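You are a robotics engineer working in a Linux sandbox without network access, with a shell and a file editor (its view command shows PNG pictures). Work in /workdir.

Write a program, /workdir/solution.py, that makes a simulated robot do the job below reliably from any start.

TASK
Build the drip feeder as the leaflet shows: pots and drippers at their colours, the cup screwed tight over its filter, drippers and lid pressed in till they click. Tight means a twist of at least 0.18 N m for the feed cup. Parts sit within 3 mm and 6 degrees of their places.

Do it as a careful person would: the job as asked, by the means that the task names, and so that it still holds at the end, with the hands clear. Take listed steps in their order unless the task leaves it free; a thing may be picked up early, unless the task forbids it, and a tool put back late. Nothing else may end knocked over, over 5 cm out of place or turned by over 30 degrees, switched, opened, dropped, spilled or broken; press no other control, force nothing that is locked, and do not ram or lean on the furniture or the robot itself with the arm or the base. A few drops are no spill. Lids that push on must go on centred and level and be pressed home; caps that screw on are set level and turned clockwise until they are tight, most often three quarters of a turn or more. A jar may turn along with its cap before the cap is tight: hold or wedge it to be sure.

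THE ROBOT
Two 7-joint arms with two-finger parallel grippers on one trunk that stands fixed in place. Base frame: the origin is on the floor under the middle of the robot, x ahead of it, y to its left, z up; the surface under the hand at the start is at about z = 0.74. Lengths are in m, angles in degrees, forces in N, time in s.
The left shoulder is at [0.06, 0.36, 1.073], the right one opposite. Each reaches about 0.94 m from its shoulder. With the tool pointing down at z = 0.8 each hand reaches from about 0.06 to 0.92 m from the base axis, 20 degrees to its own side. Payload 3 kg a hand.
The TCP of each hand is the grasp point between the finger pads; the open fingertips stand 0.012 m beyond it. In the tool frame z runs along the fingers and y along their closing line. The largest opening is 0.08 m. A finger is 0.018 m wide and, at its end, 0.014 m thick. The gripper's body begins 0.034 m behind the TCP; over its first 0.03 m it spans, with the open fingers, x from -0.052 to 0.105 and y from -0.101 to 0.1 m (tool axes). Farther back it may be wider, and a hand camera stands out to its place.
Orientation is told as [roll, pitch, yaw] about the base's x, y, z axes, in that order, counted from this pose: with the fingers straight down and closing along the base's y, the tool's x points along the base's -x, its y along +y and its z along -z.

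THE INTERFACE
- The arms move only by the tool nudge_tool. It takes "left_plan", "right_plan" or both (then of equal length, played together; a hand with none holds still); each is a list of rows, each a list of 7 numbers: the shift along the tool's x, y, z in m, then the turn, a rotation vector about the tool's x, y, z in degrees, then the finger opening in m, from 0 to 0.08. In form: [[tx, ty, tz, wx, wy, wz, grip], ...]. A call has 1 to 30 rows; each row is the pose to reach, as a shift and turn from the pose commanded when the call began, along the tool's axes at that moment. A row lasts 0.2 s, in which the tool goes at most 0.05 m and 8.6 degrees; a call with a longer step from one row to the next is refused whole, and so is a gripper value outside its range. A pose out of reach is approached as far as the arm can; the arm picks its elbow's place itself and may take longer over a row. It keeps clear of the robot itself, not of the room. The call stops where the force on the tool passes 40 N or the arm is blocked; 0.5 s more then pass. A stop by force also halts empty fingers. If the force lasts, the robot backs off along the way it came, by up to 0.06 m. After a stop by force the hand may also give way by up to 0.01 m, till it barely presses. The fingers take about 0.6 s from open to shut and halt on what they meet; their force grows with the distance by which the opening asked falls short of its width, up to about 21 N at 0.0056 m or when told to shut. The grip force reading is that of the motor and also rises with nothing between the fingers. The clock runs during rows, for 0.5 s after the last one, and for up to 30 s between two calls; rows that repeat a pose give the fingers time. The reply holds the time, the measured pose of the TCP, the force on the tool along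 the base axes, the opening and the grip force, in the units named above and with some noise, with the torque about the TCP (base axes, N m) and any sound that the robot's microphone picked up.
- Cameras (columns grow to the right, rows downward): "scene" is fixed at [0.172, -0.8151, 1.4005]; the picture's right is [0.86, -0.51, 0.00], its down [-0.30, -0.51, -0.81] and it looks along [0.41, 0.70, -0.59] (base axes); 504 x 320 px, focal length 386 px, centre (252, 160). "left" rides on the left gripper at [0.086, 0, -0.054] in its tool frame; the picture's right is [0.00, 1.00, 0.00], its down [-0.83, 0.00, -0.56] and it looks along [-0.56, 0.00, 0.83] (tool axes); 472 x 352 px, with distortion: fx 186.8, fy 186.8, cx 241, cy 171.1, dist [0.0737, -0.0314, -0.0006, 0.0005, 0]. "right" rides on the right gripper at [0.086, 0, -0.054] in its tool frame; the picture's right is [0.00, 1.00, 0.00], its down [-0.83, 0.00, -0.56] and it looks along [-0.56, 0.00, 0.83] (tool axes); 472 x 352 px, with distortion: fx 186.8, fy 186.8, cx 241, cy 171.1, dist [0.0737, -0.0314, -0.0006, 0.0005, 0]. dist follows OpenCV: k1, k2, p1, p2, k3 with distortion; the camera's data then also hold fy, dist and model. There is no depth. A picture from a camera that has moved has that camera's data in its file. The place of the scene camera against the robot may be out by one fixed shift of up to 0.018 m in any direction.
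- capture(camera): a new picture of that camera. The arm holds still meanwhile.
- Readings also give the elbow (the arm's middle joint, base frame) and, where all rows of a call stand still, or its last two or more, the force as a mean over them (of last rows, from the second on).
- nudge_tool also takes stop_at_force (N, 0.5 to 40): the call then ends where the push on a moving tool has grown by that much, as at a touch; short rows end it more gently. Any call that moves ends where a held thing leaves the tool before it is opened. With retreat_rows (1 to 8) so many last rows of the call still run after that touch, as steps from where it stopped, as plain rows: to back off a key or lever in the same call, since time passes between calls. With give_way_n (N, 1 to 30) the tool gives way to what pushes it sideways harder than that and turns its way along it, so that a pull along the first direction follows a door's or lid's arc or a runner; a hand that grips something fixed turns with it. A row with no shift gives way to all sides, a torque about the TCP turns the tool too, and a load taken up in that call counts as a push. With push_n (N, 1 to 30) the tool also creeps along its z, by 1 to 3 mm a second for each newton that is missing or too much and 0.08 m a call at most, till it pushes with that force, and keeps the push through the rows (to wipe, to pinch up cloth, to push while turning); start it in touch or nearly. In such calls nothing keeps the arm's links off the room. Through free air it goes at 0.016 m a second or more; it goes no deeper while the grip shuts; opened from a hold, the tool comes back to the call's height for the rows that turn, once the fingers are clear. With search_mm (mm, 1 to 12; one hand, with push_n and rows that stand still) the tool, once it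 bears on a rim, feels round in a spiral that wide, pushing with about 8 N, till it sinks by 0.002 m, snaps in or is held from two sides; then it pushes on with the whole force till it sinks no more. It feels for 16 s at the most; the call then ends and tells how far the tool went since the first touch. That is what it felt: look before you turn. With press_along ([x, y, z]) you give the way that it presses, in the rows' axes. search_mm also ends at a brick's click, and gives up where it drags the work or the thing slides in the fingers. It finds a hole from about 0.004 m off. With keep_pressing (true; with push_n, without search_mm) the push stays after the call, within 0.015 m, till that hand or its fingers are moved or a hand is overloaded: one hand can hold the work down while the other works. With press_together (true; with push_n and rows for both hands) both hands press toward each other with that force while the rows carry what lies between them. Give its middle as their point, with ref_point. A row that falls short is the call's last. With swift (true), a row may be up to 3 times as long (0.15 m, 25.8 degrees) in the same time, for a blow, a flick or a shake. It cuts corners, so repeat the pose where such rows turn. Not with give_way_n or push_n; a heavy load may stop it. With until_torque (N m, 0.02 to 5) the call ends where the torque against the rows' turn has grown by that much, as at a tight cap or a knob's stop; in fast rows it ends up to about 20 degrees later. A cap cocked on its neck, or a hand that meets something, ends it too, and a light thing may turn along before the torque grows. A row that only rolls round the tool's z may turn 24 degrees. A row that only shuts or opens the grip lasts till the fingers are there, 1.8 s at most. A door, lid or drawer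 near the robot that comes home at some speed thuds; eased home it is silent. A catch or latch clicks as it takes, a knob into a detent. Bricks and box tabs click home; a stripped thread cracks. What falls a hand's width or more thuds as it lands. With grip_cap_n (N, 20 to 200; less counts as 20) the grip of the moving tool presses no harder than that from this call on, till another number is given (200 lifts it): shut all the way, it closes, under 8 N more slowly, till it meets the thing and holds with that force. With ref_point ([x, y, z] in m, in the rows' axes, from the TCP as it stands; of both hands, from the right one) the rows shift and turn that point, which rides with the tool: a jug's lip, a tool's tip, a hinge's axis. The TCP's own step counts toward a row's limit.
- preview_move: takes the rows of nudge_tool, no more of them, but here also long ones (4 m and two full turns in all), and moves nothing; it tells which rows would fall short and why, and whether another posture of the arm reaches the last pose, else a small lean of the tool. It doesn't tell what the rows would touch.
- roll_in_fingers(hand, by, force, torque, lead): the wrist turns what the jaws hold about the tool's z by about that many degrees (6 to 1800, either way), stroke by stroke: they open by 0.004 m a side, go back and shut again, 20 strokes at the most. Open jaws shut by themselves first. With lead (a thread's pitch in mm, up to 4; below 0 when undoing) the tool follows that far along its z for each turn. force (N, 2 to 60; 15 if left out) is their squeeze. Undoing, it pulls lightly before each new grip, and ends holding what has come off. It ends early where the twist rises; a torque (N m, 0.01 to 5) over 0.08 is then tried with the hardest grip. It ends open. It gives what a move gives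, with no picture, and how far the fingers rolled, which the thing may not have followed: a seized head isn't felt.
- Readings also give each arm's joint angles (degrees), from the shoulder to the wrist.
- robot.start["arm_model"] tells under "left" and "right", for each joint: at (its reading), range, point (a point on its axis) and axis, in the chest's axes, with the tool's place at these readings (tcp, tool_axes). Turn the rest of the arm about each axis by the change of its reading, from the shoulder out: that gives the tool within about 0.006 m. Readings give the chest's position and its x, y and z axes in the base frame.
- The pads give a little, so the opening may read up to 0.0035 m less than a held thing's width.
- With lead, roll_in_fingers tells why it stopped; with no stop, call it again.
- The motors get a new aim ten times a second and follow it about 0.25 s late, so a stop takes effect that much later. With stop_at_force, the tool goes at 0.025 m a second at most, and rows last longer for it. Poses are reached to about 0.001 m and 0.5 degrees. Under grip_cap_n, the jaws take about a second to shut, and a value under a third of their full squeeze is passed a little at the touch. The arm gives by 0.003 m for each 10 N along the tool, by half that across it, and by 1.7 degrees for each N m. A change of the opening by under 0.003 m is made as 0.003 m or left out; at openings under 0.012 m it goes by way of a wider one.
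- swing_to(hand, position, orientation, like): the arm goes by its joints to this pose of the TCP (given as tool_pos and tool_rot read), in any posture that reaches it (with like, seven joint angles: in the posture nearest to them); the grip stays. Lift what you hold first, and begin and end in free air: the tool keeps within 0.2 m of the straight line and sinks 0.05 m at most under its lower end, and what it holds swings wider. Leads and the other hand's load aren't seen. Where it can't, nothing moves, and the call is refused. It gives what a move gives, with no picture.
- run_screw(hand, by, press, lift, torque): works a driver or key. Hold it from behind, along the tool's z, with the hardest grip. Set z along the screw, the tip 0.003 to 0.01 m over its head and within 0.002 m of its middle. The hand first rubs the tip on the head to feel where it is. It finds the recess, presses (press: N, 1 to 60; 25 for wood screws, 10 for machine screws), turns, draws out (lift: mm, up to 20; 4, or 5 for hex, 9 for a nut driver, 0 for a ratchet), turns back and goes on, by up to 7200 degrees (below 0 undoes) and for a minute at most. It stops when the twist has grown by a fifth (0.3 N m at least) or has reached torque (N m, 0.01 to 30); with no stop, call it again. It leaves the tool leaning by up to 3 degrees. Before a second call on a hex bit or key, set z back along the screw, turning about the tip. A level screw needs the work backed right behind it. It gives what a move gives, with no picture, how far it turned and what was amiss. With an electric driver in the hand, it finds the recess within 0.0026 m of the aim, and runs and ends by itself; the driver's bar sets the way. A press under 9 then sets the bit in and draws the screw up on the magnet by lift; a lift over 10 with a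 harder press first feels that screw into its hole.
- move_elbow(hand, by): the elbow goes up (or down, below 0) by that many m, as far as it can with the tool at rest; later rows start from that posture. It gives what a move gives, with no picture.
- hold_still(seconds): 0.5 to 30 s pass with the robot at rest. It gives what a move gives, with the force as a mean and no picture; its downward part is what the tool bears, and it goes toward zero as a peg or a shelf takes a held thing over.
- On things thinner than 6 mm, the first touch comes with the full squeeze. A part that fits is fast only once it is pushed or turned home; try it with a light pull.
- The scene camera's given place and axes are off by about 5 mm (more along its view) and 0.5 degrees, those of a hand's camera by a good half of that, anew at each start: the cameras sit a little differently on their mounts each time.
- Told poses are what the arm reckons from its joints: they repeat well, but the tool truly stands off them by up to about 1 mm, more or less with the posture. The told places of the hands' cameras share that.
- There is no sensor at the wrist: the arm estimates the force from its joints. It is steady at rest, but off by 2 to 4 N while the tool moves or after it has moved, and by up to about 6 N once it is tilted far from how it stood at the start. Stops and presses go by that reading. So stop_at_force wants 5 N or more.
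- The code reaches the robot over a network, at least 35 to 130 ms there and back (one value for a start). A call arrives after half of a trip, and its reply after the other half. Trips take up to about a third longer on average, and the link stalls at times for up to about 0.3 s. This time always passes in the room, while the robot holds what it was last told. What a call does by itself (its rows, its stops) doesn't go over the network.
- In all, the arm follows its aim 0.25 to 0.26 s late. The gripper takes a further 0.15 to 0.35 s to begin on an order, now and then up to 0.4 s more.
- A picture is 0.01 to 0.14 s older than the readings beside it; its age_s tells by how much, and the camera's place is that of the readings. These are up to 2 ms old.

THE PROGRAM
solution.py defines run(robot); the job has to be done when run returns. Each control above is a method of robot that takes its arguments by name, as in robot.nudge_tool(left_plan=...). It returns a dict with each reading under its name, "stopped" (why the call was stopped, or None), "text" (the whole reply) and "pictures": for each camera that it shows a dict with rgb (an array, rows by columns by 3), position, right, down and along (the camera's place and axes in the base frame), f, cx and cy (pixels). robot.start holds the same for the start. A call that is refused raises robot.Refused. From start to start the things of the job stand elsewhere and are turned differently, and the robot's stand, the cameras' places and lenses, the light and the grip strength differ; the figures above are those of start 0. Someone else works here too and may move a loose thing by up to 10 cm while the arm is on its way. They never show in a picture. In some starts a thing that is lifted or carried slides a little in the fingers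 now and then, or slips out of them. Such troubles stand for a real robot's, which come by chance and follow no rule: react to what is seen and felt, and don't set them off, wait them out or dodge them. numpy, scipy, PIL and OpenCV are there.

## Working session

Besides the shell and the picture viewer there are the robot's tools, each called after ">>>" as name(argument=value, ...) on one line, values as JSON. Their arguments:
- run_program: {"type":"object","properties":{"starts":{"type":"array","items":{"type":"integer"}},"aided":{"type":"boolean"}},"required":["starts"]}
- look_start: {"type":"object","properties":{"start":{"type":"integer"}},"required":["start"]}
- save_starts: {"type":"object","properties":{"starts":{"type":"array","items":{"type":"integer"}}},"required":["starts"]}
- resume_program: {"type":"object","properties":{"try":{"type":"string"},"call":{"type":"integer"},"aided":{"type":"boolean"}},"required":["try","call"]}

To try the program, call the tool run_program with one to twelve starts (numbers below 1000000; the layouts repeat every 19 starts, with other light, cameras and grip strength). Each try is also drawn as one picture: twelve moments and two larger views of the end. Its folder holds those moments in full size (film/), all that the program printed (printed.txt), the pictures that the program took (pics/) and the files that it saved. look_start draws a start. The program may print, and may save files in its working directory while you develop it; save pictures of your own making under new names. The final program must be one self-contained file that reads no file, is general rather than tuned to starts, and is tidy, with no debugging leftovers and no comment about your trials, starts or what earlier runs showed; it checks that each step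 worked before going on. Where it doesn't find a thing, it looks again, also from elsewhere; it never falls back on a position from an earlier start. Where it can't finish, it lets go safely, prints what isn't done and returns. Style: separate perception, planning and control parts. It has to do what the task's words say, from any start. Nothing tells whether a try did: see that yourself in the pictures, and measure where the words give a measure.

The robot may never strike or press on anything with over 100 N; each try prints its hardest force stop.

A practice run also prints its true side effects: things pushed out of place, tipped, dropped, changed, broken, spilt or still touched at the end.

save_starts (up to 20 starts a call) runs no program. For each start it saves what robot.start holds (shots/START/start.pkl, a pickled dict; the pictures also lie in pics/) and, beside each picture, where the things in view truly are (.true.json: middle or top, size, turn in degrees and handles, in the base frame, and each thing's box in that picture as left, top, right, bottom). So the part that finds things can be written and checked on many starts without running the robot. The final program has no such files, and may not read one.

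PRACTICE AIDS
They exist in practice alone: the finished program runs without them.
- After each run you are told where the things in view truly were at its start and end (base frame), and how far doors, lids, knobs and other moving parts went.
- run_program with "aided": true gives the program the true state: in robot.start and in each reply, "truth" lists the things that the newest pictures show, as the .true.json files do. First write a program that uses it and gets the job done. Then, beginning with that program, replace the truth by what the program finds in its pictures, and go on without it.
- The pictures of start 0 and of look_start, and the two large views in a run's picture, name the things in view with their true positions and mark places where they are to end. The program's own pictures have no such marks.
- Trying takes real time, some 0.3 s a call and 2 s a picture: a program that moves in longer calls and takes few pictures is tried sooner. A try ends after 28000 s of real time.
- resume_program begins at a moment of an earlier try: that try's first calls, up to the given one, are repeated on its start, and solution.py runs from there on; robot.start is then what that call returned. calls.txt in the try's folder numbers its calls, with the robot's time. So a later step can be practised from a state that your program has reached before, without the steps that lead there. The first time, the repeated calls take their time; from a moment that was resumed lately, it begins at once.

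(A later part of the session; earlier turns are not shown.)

View /workdir/runs/002_start1/pics/000_scene.png

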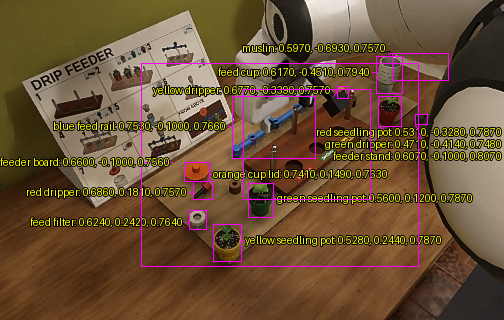

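```bash
cd /workdir; cat > dev/base.py <<'E'
import numpy as np, cv2, pickle, os, time
from scipy.spatial.transform import Rotation as Rot
R0=np.diag([-1.,1,-1])
def rpy2R(r): return Rot.from_euler('xyz',r,degrees=True).as_matrix()@R0
def R2rpy(R): return Rot.from_matrix(R@R0).as_euler('xyz',degrees=True)
CAMP=np.array([0.086,0,-0.054]); CAMA=np.array([-0.562,0,0.827]); CAMA/=np.linalg.norm(CAMA)
CAMR=np.array([0,1.,0]); CAMD=np.cross(CAMA,CAMR)
class Bot:
    def __init__(s,robot):
        s.r=robot; s.last=robot.start; s.grip={h:min(0.08,robot.start[h+'_grip_width']) for h in('left','right')}; s.n=0; s.log=[]
    def pose(s,h): return np.array(s.last[h+'_tool_pos']),rpy2R(s.last[h+'_tool_rot'])
    def rows(s,h,p,R,grip,step=0.04,turn=7.5):
        p0,Ra=s.pose(h); d=Ra.T@(np.array(p)-p0); w=Rot.from_matrix(Ra.T@R).as_rotvec(degrees=True)
        n=max(1,int(np.ceil(max(np.linalg.norm(d)/step,np.linalg.norm(w)/turn))))
        return [list(d*k/n)+list(w*k/n)+[grip] for k in range(1,n+1)]
    def go(s,h,p,R=None,grip=None,step=0.04,turn=7.5,hold=0,show=False,**kw):
        if R is None: R=s.pose(h)[1]
        if grip is not None: s.grip[h]=grip
        while True:
            rows=s.rows(h,p,R,s.grip[h],step,turn)
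            more=len(rows)+hold>30
            rows=rows[:24] if more else rows+[rows[-1]]*hold
            s.last=s.r.nudge_tool(**{h+'_plan':[[float(x) for x in r] for r in rows]},**kw)
            if not more or s.last['stopped']: break
        e=s.pose(h)[0]-p
        if show: print(s.last['text'])
        elif s.last['stopped'] or np.linalg.norm(e)>0.002: print('go',h,np.round(p,4),'err',np.round(e,4),s.last['stopped'])
        return s.last
    def snap(s,cam,tag=''):
        s.last=s.r.capture(camera=cam)
        p=s.last['pictures'][cam]
        d=dict(p); d['reading']={k:v for k,v in s.last.items() if k!='pictures'}; d['tag']=tag; d['cam']=cam
        pickle.dump(d,open(f'cap_{s.n:03d}_{tag}.pkl','wb')); s.n+=1
        return p
    def look(s,h,target,dist,R,tag=''):
        c=np.array(target)-R@CAMA*dist
        s.go(h,c-R@CAMP,R); return s.snap(h,tag)
def truth(d): return {t['name']:t for t in d['truth']} if isinstance(d['truth'],list) else d['truth']
E
cat > dev/e1.py <<'E'
def run(robot):
    b=Bot(robot)
    print(type(robot.start['truth']), robot.start['truth'])
    print([a for a in dir(robot) if not a.startswith('_')])
    r=b.go('left',[0.55,0.16,1.02],rpy2R([0,-26,0]),show=True)
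    print(r.keys(), r['pictures'].keys())
    R=rpy2R([0,-26,0])
    b.look('left',[0.90,0.16,0.89],0.27,R,'leaf')
    for z,x in [(0.94,0.93),(0.865,0.89),(0.80,0.85)]:
        for y in [0.29,0.16,0.03]:
            if z<0.82:
                R=rpy2R([0,-10,0]); b.look('left',[x+0.01,y,z-0.01],0.17,R,'leaf')
            else: b.look('left',[x,y,z],0.14,R,'leaf')
    print(b.last['truth'])
    p,R=b.pose('left'); b.go('left',p+[-0.1,0,0.15])
E
cat dev/base.py dev/e1.py > solution.py
```

```text
(no output)
```

>>> run_program(starts=[11], aided=true)

```text
start 11: the program crashed; ended at 3 s after 3 calls; force stops 0; side effects: none; picture: runs/003_start11/film.png
truly, at the start (base frame, m): red seedling pot middle [0.45, -0.344, 0.765], turned -100.0 degrees; green seedling pot middle [0.56, 0.12, 0.787], turned -90.0 degrees; yellow seedling pot middle [0.436, 0.218, 0.765], turned -77.0 degrees; blue feed rail middle [0.791, -0.229, 0.766], turned -112.0 degrees; feed filter middle [0.628, 0.238, 0.764], turned 83.0 degrees; red dripper middle [0.622, 0.144, 0.757], turned 123.0 degrees; green dripper middle [0.459, -0.427, 0.748], turned 62.0 degrees; yellow dripper middle [0.629, -0.338, 0.77], turned 92.0 degrees; feed cup middle [0.672, -0.493, 0.785], turned -150.0 degrees; orange cup lid middle [0.704, 0.145, 0.763], turned -172.0 degrees; feeder stand middle [0.607, -0.1, 0.807], turned -90.0 degrees; feeder board middle [0.66, -0.1, 0.756], turned -90.0 degrees; muslin middle [0.597, -0.693, 0.757], its own corners [[0.703, -0.629, 0.741], [0.662, -0.735, 0.741], [0.624, -0.835, 0.761], [0.45, -0.622, 0.741]], 38% lying open
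truly, at the end (base frame, m): red seedling pot middle [0.45, -0.344, 0.765], turned -100.0 degrees; green seedling pot middle [0.56, 0.12, 0.787], turned -90.0 degrees; yellow seedling pot middle [0.436, 0.218, 0.765], turned -77.0 degrees; blue feed rail middle [0.791, -0.229, 0.766], turned -112.0 degrees; feed filter middle [0.628, 0.238, 0.764], turned 83.0 degrees; red dripper middle [0.622, 0.144, 0.757], turned 123.0 degrees; green dripper middle [0.459, -0.427, 0.748], turned 62.0 degrees; yellow dripper middle [0.629, -0.338, 0.77], turned 92.0 degrees; feed cup middle [0.672, -0.493, 0.785], turned -150.0 degrees; orange cup lid middle [0.704, 0.145, 0.763], turned -172.0 degrees; feeder leaflet middle [0.922, 0.16, 0.873], turned -90.0 degrees; feeder stand middle [0.607, -0.1, 0.807], turned -90.0 degrees; feeder board middle [0.66, -0.1, 0.756], turned -90.0 degrees; muslin middle [0.597, -0.693, 0.757], its own corners [[0.703, -0.629, 0.741], [0.662, -0.735, 0.741], [0.624, -0.835, 0.761], [0.45, -0.622, 0.741]], 38% lying open
p_z': [0.74, 0.773]}, {'name': 'muslin', 'centre': [0.597, -0.693, 0.757], 'corners': [[0.45, -0.622, 0.741], [0.519, -0.794, 0.741], [0.624, -0.835, 0.761], [0.693, -0.607, 0.766]], 'top_z': 0.796, 'own_corners': [[0.703, -0.629, 0.741], [0.662, -0.735, 0.741], [0.624, -0.835, 0.761], [0.45, -0.622, 0.741]], 'lies_open': 0.38}]
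['Refused', 'start']
clock: 1.4
left_tool_pos: [0.5501, 0.1596, 1.0203]
left_tool_rot: [0.0, -25.8, -0.2]
left_force: [-0.1, -0.3, 2.0]
left_ft_torque: [0.04, -0.16, -0.24]
left_grip_width: 0.08
left_finger_force: 0.1
left_joint angles: [18.5, -7.0, 3.6, 142.9, -24.5, 21.9, 43.0]
left_elbow: [0.0991, 0.341, 1.3971]
right_tool_pos: [0.491, -0.3559, 0.9962]
right_tool_rot: [0.0, 0.1, -0.1]
right_force: [0.6, 1.5, 2.0]
right_ft_torque: [-0.18, 0.02, 0.0]
right_grip_width: 0.08
right_finger_force: 0.1
right_joint angles: [-0.5, -14.1, 1.0, 146.2, 0.4, 48.0, 0.3]
right_elbow: [0.0631, -0.359, 1.3999]
left joints allow a turn about the tool's z of: [260.0, -80.0]
chest position: [-0.0001, -0.0001, 1.0731]
chest axes: [[1.0, 0.0, 0.0001], [0.0, 1.0, 0.0001], [-0.0001, -0.0001, 1.0]]
dict_keys(['stopped', 'text', 'clock', 'left_tool_pos', 'left_tool_rot', 'left_force', 'left_ft_torque', 'left_grip_width', 'left_finger_force', 'left_joint angles', 'left_elbow', 'right_tool_pos', 'right_tool_rot', 'right_force', 'right_ft_torque', 'right_grip_width', 'right_finger_force', 'right_joint angles', 'right_elbow', "left joints allow a turn about the tool's z of", 'chest position', 'chest axes', 'truth', 'pictures']) dict_keys([])
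Traceback (most recent call last):
  File "solution.py", line 51, in run
    else: b.look('left',[x,y,z],0.14,R,'leaf')
          ~~~~~~^^^^^^^^^^^^^^^^^^^^^^^^^^^^^^
  File "solution.py", line 37, in look
    s.go(h,c-R@CAMP,R); return s.snap(h,tag)
    ~~~~^^^^^^^^^^^^^^
  File "solution.py", line 20, in go
    rows=s.rows(h,p,R,s.grip[h],step,turn)
  File "solution.py", line 13, in rows
    p0,Ra=s.pose(h); d=Ra.T@(np.array(p)-p0); w=Rot.from_matrix(Ra.T@R).as_rotvec(degrees=True)
          ~~~~~~^^^
  File "solution.py", line 11, in pose
    def pose(s,h): return np.array(s.last[h+'_tool_pos']),rpy2R(s.last[h+'_tool_rot'])
                                   ~~~~~~^^^^^^^^^^^^^^^
KeyError: 'left_tool_pos'
```

```bash
cd /workdir; ls -R runs/003_start11; cat runs/003_start11/calls.txt; python3 - <<'E'
import pickle,glob
for f in glob.glob('/workdir/runs/003_start11/**/*.pkl',recursive=True):
    d=pickle.load(open(f,'rb')); print({k:v for k,v in d.items() if k!='rgb' and k!='reading'}); print({k:v for k,v in d['reading'].items() if k!='truth'})
E
python3 - <<'E'
s=open('/workdir/dev/base.py').read()
s=s.replace("""        s.last=s.r.capture(camera=cam)
        p=s.last['pictures'][cam]""","""        got=s.r.capture(camera=cam); s.last={**s.last,**got}
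        p=s.last['pictures'][cam]""")
open('/workdir/dev/base.py','w').write(s)
E
sed -i 's/^    print(type(robot.start.*$//; s/^    print(b.last\[.truth.\])//' dev/e1.py; cat dev/base.py dev/e1.py > solution.py
```

```text
runs/003_start11:
calls.txt
cap_000_leaf.pkl
film
film.png
pics
printed.txt
solution.py

runs/003_start11/film:
00_0s.png
01_0s.png
02_0s.png
03_0s.png
04_0s.png
05_0s.png
06_3s.png
07_3s.png
08_3s.png
09_3s.png
10_3s.png
11_3s.png

runs/003_start11/pics:
000_left.json
000_left.png
000_right.json
000_right.png
000_scene.json
000_scene.png
003_left.json
003_left.png
1 1.4 s nudge_tool
2 3.2 s nudge_tool
3 3.3 s capture
{'position': array([0.6643, 0.1618, 1.0236]), 'right': array([6.0e-04, 1.0e+00, 3.1e-03]), 'down': array([ 0.4955, -0.003 ,  0.8686]), 'along': array([ 0.8686,  0.001 , -0.4955]), 'f': 186.8, 'cx': 241.0, 'cy': 171.1, 'fy': 186.8, 'dist': array([ 0.0737, -0.0314, -0.0006,  0.0005,  0.    ]), 'model': 'radial', 'age_s': 0.045, 'tag': 'leaf', 'cam': 'left'}
{'stopped': None, 'text': 'taken', 'taken': ''}
```

>>> run_program(starts=[11], aided=true)

```text
start 11: the program ran to its end; ended at 23 s after 22 calls; force stops 0; side effects: none; picture: runs/004_start11/film.png
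truly, at the start (base frame, m): red seedling pot middle [0.45, -0.344, 0.765], turned -100.0 degrees; green seedling pot middle [0.56, 0.12, 0.787], turned -90.0 degrees; yellow seedling pot middle [0.436, 0.218, 0.765], turned -77.0 degrees; blue feed rail middle [0.791, -0.229, 0.766], turned -112.0 degrees; feed filter middle [0.628, 0.238, 0.764], turned 83.0 degrees; red dripper middle [0.622, 0.144, 0.757], turned 123.0 degrees; green dripper middle [0.459, -0.427, 0.748], turned 62.0 degrees; yellow dripper middle [0.629, -0.338, 0.77], turned 92.0 degrees; feed cup middle [0.672, -0.493, 0.785], turned -150.0 degrees; orange cup lid middle [0.704, 0.145, 0.763], turned -172.0 degrees; feeder stand middle [0.607, -0.1, 0.807], turned -90.0 degrees; feeder board middle [0.66, -0.1, 0.756], turned -90.0 degrees; muslin middle [0.597, -0.693, 0.757], its own corners [[0.703, -0.629, 0.741], [0.662, -0.735, 0.741], [0.624, -0.835, 0.761], [0.45, -0.622, 0.741]], 38% lying open
truly, at the end (base frame, m): red seedling pot middle [0.45, -0.344, 0.765], turned -100.0 degrees; green seedling pot middle [0.56, 0.12, 0.787], turned -90.0 degrees; yellow seedling pot middle [0.436, 0.218, 0.765], turned -77.0 degrees; blue feed rail middle [0.791, -0.229, 0.766], turned -112.0 degrees; feed filter middle [0.628, 0.238, 0.764], turned 83.0 degrees; red dripper middle [0.622, 0.144, 0.757], turned 123.0 degrees; green dripper middle [0.459, -0.427, 0.748], turned 62.0 degrees; yellow dripper middle [0.629, -0.338, 0.77], turned 92.0 degrees; feed cup middle [0.672, -0.493, 0.785], turned -150.0 degrees; orange cup lid middle [0.704, 0.145, 0.763], turned -172.0 degrees; feeder leaflet middle [0.922, 0.16, 0.873], turned -90.0 degrees; feeder stand middle [0.607, -0.1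, 0.807], turned -90.0 degrees; feeder board middle [0.66, -0.1, 0.756], turned -90.0 degrees; muslin middle [0.597, -0.693, 0.757], its own corners [[0.703, -0.629, 0.741], [0.662, -0.735, 0.741], [0.624, -0.835, 0.761], [0.45, -0.622, 0.741]], 38% lying open
['Refused', 'start']
clock: 1.4
left_tool_pos: [0.5503, 0.1594, 1.02]
left_tool_rot: [-0.1, -26.2, -0.2]
left_force: [0.2, -0.3, 2.0]
left_ft_torque: [0.05, -0.12, -0.26]
left_grip_width: 0.08
left_finger_force: 0.1
left_joint angles: [18.3, -7.0, 3.7, 143.0, -25.1, 21.3, 43.5]
left_elbow: [0.0991, 0.341, 1.3971]
right_tool_pos: [0.4911, -0.356, 0.9962]
right_tool_rot: [0.1, 0.1, -0.1]
right_force: [-0.3, 0.0, 0.9]
right_ft_torque: [0.0, -0.04, -0.02]
right_grip_width: 0.08
right_finger_force: 0.1
right_joint angles: [-0.5, -14.1, 1.0, 146.2, 0.4, 48.0, 0.3]
right_elbow: [0.0631, -0.359, 1.3999]
left joints allow a turn about the tool's z of: [260.0, -80.0]
chest position: [-0.0, -0.0001, 1.0731]
chest axes: [[1.0, 0.0, 0.0], [0.0, 1.0, 0.0001], [0.0, -0.0001, 1.0]]
dict_keys(['stopped', 'text', 'clock', 'left_tool_pos', 'left_tool_rot', 'left_force', 'left_ft_torque', 'left_grip_width', 'left_finger_force', 'left_joint angles', 'left_elbow', 'right_tool_pos', 'right_tool_rot', 'right_force', 'right_ft_torque', 'right_grip_width', 'right_finger_force', 'right_joint angles', 'right_elbow', "left joints allow a turn about the tool's z of", 'chest position', 'chest axes', 'truth', 'pictures']) dict_keys([])
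go left [0.9095 0.03   0.9987] err [-0.001   0.0862 -0.0007] None
go left [0.8356 0.29   0.8736] err [ 0.0009 -0.0011 -0.0022] None
go left [0.8356 0.03   0.8736] err [-0.002   0.0061 -0.0001] None
```

```bash
cd /workdir; cat > dev/mont.py <<'E'
import sys,glob,pickle,cv2,numpy as np
def load(run,pat='*'):
    return [(f,pickle.load(open(f,'rb'))) for f in sorted(glob.glob(f'/workdir/runs/{run}*/cap_{pat}.pkl'))]
def mont(ims,cols,out,labels=None):
    h=max(i.shape[0] for i in ims); w=max(i.shape[1] for i in ims)
    rows=(len(ims)+cols-1)//cols
    M=np.zeros((rows*h,cols*w,3),np.uint8)
    for k,i in enumerate(ims):
        i=np.ascontiguousarray(i)
        if labels: cv2.putText(i,str(labels[k]),(3,15),0,0.5,(255,255,255),1)
        M[k//cols*h:k//cols*h+i.shape[0],k%cols*w:k%cols*w+i.shape[1]]=i
    cv2.imwrite(out,M[:,:,::-1])
if __name__=='__main__':
    run=sys.argv[1]; a,b=map(int,sys.argv[2].split(':')); cols=int(sys.argv[3]); sc=float(sys.argv[4]); flip=len(sys.argv)>5 and sys.argv[5]=='f'
    L=load(run)[a:b]
    ims=[cv2.resize(d['rgb'][::-1,::-1] if flip else d['rgb'],None,fx=sc,fy=sc,interpolation=cv2.INTER_CUBIC) for f,d in L]
    mont(ims,cols,'/workdir/view/m.png',[f.split('/')[-1][4:-4] for f,d in L])
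E
python3 dev/mont.py 004 0:1 1 3 f; cp view/m.png view/a.png; python3 dev/mont.py 004 1:10 3 1.2 f
```

```text
(no output)
```

View /workdir/view/a.png

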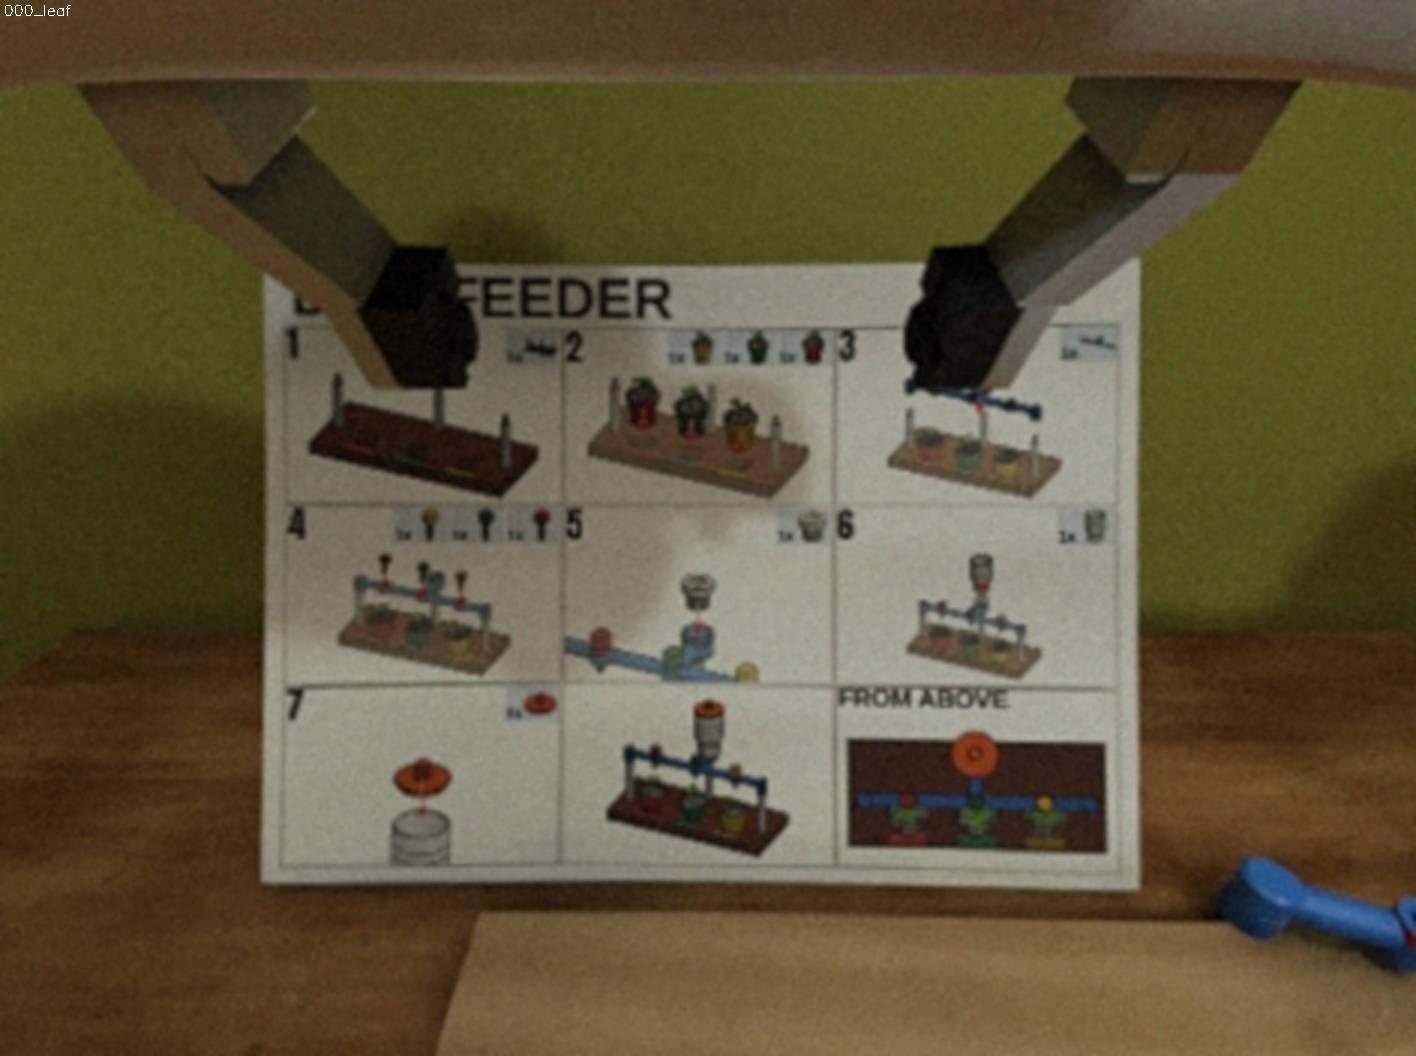

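View /workdir/view/m.png

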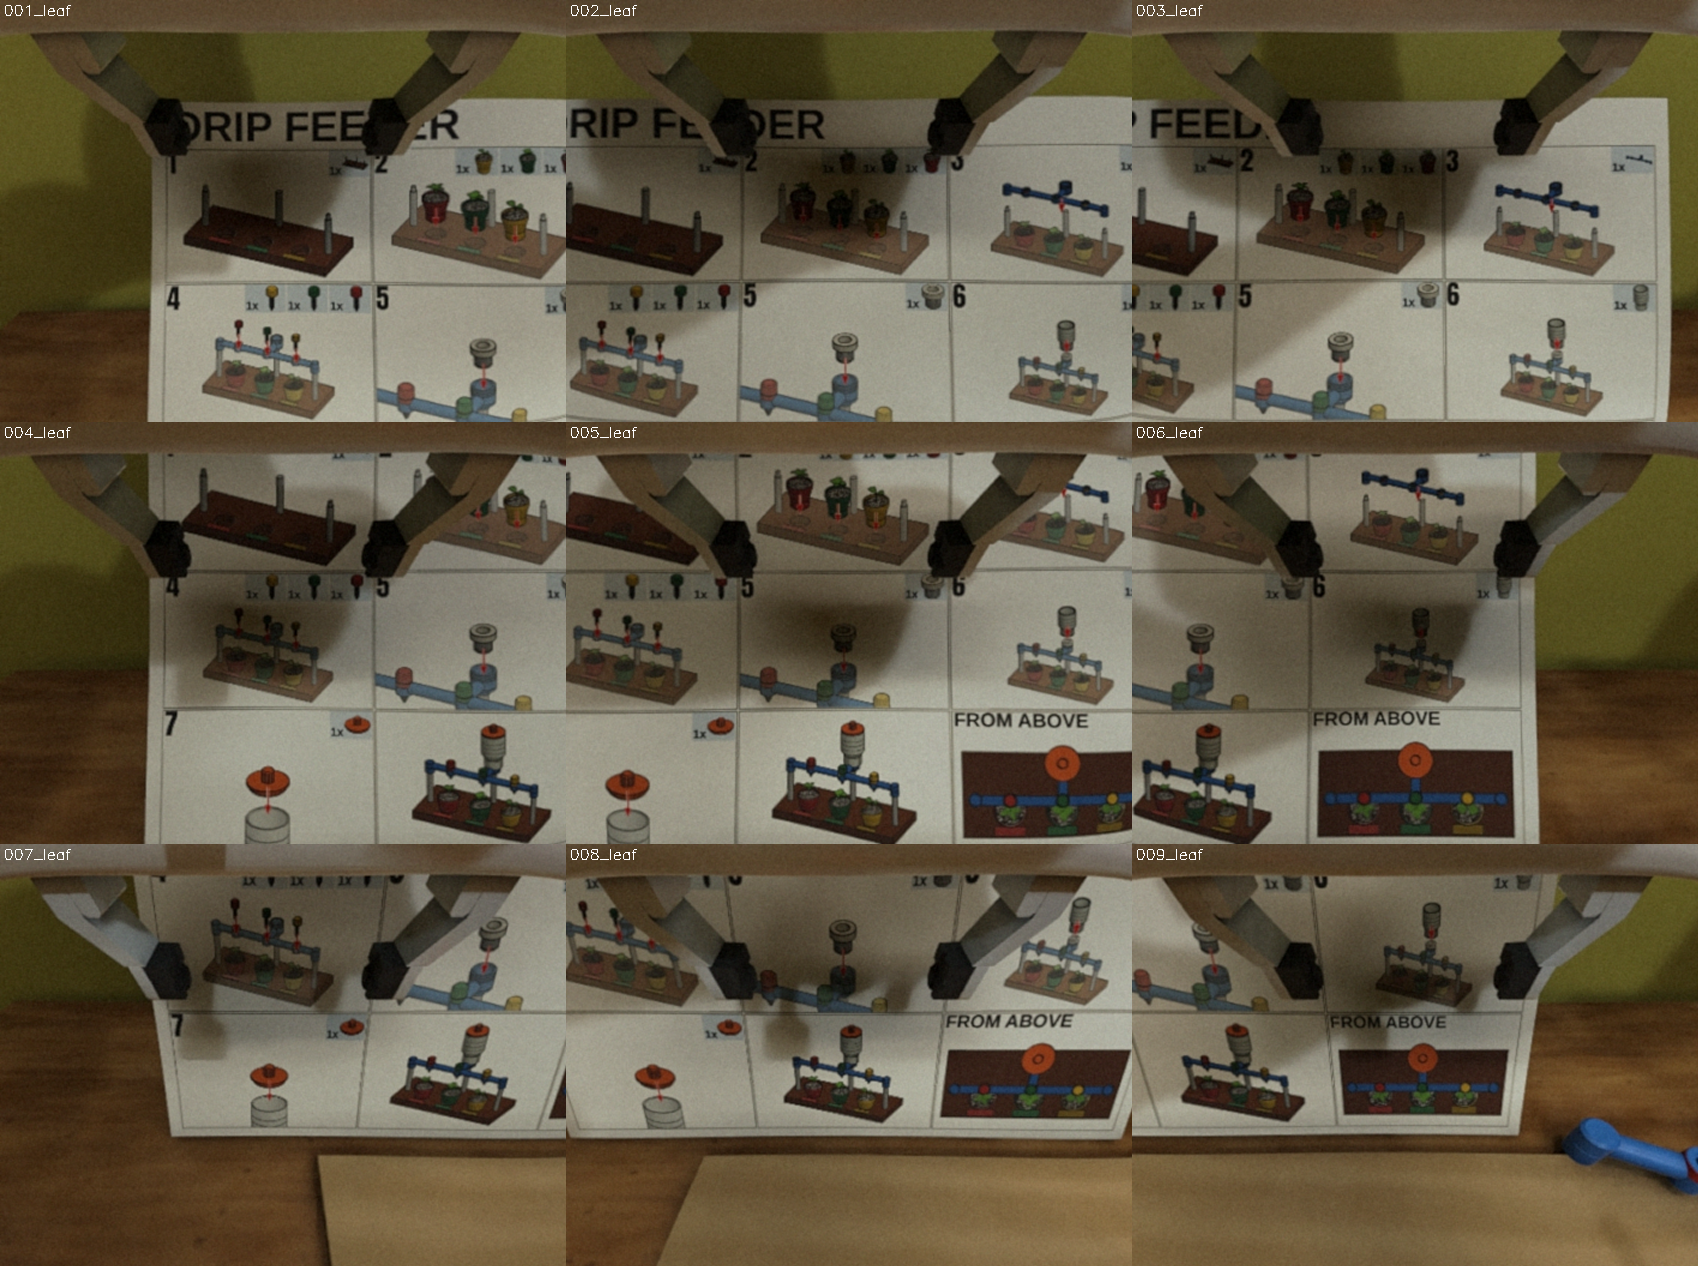

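```bash
cd /workdir; cat > dev/e2.py <<'E'
def run(robot):
    b=Bot(robot); T=truth(robot.start)
    C=lambda n:np.array(T[n]['centre'])
    def up(h):
        p,R=b.pose(h); b.go(h,[p[0],p[1],max(p[2],0.95)])
    def cam(h,c,rpy,tag):
        R=rpy2R(rpy); b.go(h,np.array(c)-R@CAMP,R); b.snap(h,tag)
    s=C('feeder stand')
    b.go('left',[0.45,0.45,1.05])
    # stand and rail from above
    for dy in (-0.14,0,0.14):
        cam('right',[s[0]-0.06,s[1]+dy,0.97],[0,0,0],'stand')
    for dy in (0.14,0,-0.14):
        cam('right',[s[0]+0.06,s[1]+dy,0.96],[0,0,0],'rail')
    cam('right',[s[0]+0.02,s[1],1.0],[0,25,0],'standtop')
    cam('right',[s[0]+0.13,s[1],1.0],[0,20,0],'railtop')
    cam('right',[s[0]-0.15,s[1]-0.1,0.95],[0,-30,0],'low')
    cam('right',[s[0]-0.19,s[1]-0.1,0.83],[0,-45,0],'low')
    cam('right',[s[0]-0.19,s[1],0.83],[0,-45,0],'low')
    up('right')
    cam('right',[s[0]-0.1,s[1]-0.3,0.95],[0,0,0],'right')
    c=C('feed cup')
    cam('right',[c[0]-0.12,c[1],0.93],[0,0,0],'cup')
    cam('right',[c[0]-0.01,c[1],0.98],[0,10,0],'cup')
    cam('right',[c[0]-0.14,c[1]-0.06,0.9],[0,-30,10],'cup')
    cam('right',[c[0]-0.13,c[1]-0.07,0.82],[0,-45,10],'cup')
    up('right')
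    c=C('green dripper')
    cam('right',[c[0]-0.1,c[1],0.9],[0,0,0],'drip')
    cam('right',[c[0]-0.06,c[1],0.84],[0,0,0],'drip')
    cam('right',[c[0]-0.0,c[1]-0.08,0.90],[0,0,90],'drip')
    cam('right',[c[0]-0.0,c[1]-0.06,0.84],[0,0,90],'drip')
    up('right'); b.go('right',[0.45,-0.45,1.05],R0)
    c=C('orange cup lid')
    cam('left',[c[0]-0.1,c[1]+0.05,1.0],[0,0,0],'lid')
    cam('left',[c[0]-0.08,c[1],0.92],[0,0,0],'lid')
    c=C('feed filter')
    cam('left',[c[0]-0.01,c[1]+0.02,0.93],[0,0,0],'filter')
    cam('left',[c[0]-0.0,c[1]+0.14,0.93],[0,0,-80],'filter')
    cam('left',[c[0]-0.0,c[1]+0.08,0.87],[0,0,-80],'filter')
    cam('left',[c[0]-0.0,c[1]+0.17,0.87],[0,-35,-80],'filter')
    cam('left',[c[0]-0.0,c[1]+0.15,0.81],[0,-45,-80],'filter')
    up('left')
    c=C('yellow seedling pot')
    cam('left',[c[0]-0.15,c[1],0.95],[0,-20,0],'pot')
    cam('left',[c[0]-0.14,c[1],0.82],[0,-45,0],'pot')
    up('left')
E
cat dev/base.py dev/e2.py > solution.py
```

```text
(no output)
```

>>> run_program(starts=[1], aided=true)

```text
start 1: the program ran to its end; ended at 79 s after 65 calls; force stops 0; side effects: none; picture: runs/005_start1/film.png
truly, at the start (base frame, m): red seedling pot middle [0.531, -0.328, 0.787], turned -34.0 degrees; green seedling pot middle [0.56, 0.12, 0.787], turned -90.0 degrees; yellow seedling pot middle [0.528, 0.244, 0.787], turned 144.0 degrees; blue feed rail middle [0.753, -0.1, 0.766], turned -90.0 degrees; feed filter middle [0.624, 0.242, 0.764], turned -36.0 degrees; red dripper middle [0.686, 0.181, 0.757], turned 3.0 degrees; green dripper middle [0.471, -0.414, 0.748], turned 176.0 degrees; yellow dripper middle [0.677, -0.339, 0.757], turned 80.0 degrees; feed cup middle [0.617, -0.451, 0.794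], turned -61.0 degrees; orange cup lid middle [0.741, 0.149, 0.763], turned -91.0 degrees; feeder stand middle [0.607, -0.1, 0.807], turned -90.0 degrees; feeder board middle [0.66, -0.1, 0.756], turned -90.0 degrees; muslin middle [0.597, -0.693, 0.757], its own corners [[0.703, -0.629, 0.741], [0.662, -0.735, 0.741], [0.624, -0.835, 0.761], [0.45, -0.622, 0.741]], 38% lying open
truly, at the end (base frame, m): red seedling pot middle [0.534, -0.328, 0.787], turned -34.0 degrees; green seedling pot middle [0.56, 0.12, 0.787], turned -90.0 degrees; yellow seedling pot middle [0.528, 0.244, 0.787], turned 144.0 degrees; blue feed rail middle [0.753, -0.1, 0.766], turned -90.0 degrees; feed filter middle [0.624, 0.242, 0.764], turned -36.0 degrees; red dripper middle [0.686, 0.181, 0.757], turned 3.0 degrees; green dripper middle [0.471, -0.414, 0.748], turned 176.0 degrees; yellow dripper middle [0.677, -0.339, 0.757], turned 80.0 degrees; feed cup middle [0.617, -0.451, 0.794], turned -61.0 degrees; orange cup lid middle [0.741, 0.149, 0.763], turned -91.0 degrees; muslin middle [0.597, -0.693, 0.757], its own corners [[0.703, -0.629, 0.741], [0.662, -0.735, 0.741], [0.624, -0.835, 0.761], [0.45, -0.622, 0.741]], 38% lying open; feeder stand middle [0.607, -0.1, 0.807], turned -90.0 degrees; feeder board middle [0.66, -0.1, 0.756], turned -90.0 degrees
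go right [ 0.753 -0.24   0.906] err [0.0003 0.0016 0.0015] None
go right [ 0.7993 -0.1     0.9198] err [-0.0645  0.0006 -0.0036] None
go right [ 0.5585 -0.2     0.9462] err [ 0.0015 -0.0008 -0.0013] None
```

```bash
cd /workdir; python3 dev/mont.py 005 0:12 3 1.2; cp view/m.png view/a.png; python3 dev/mont.py 005 12:24 3 1.2; cp view/m.png view/b.png; python3 dev/mont.py 005 24:30 3 1.2
```

```text
(no output)
```

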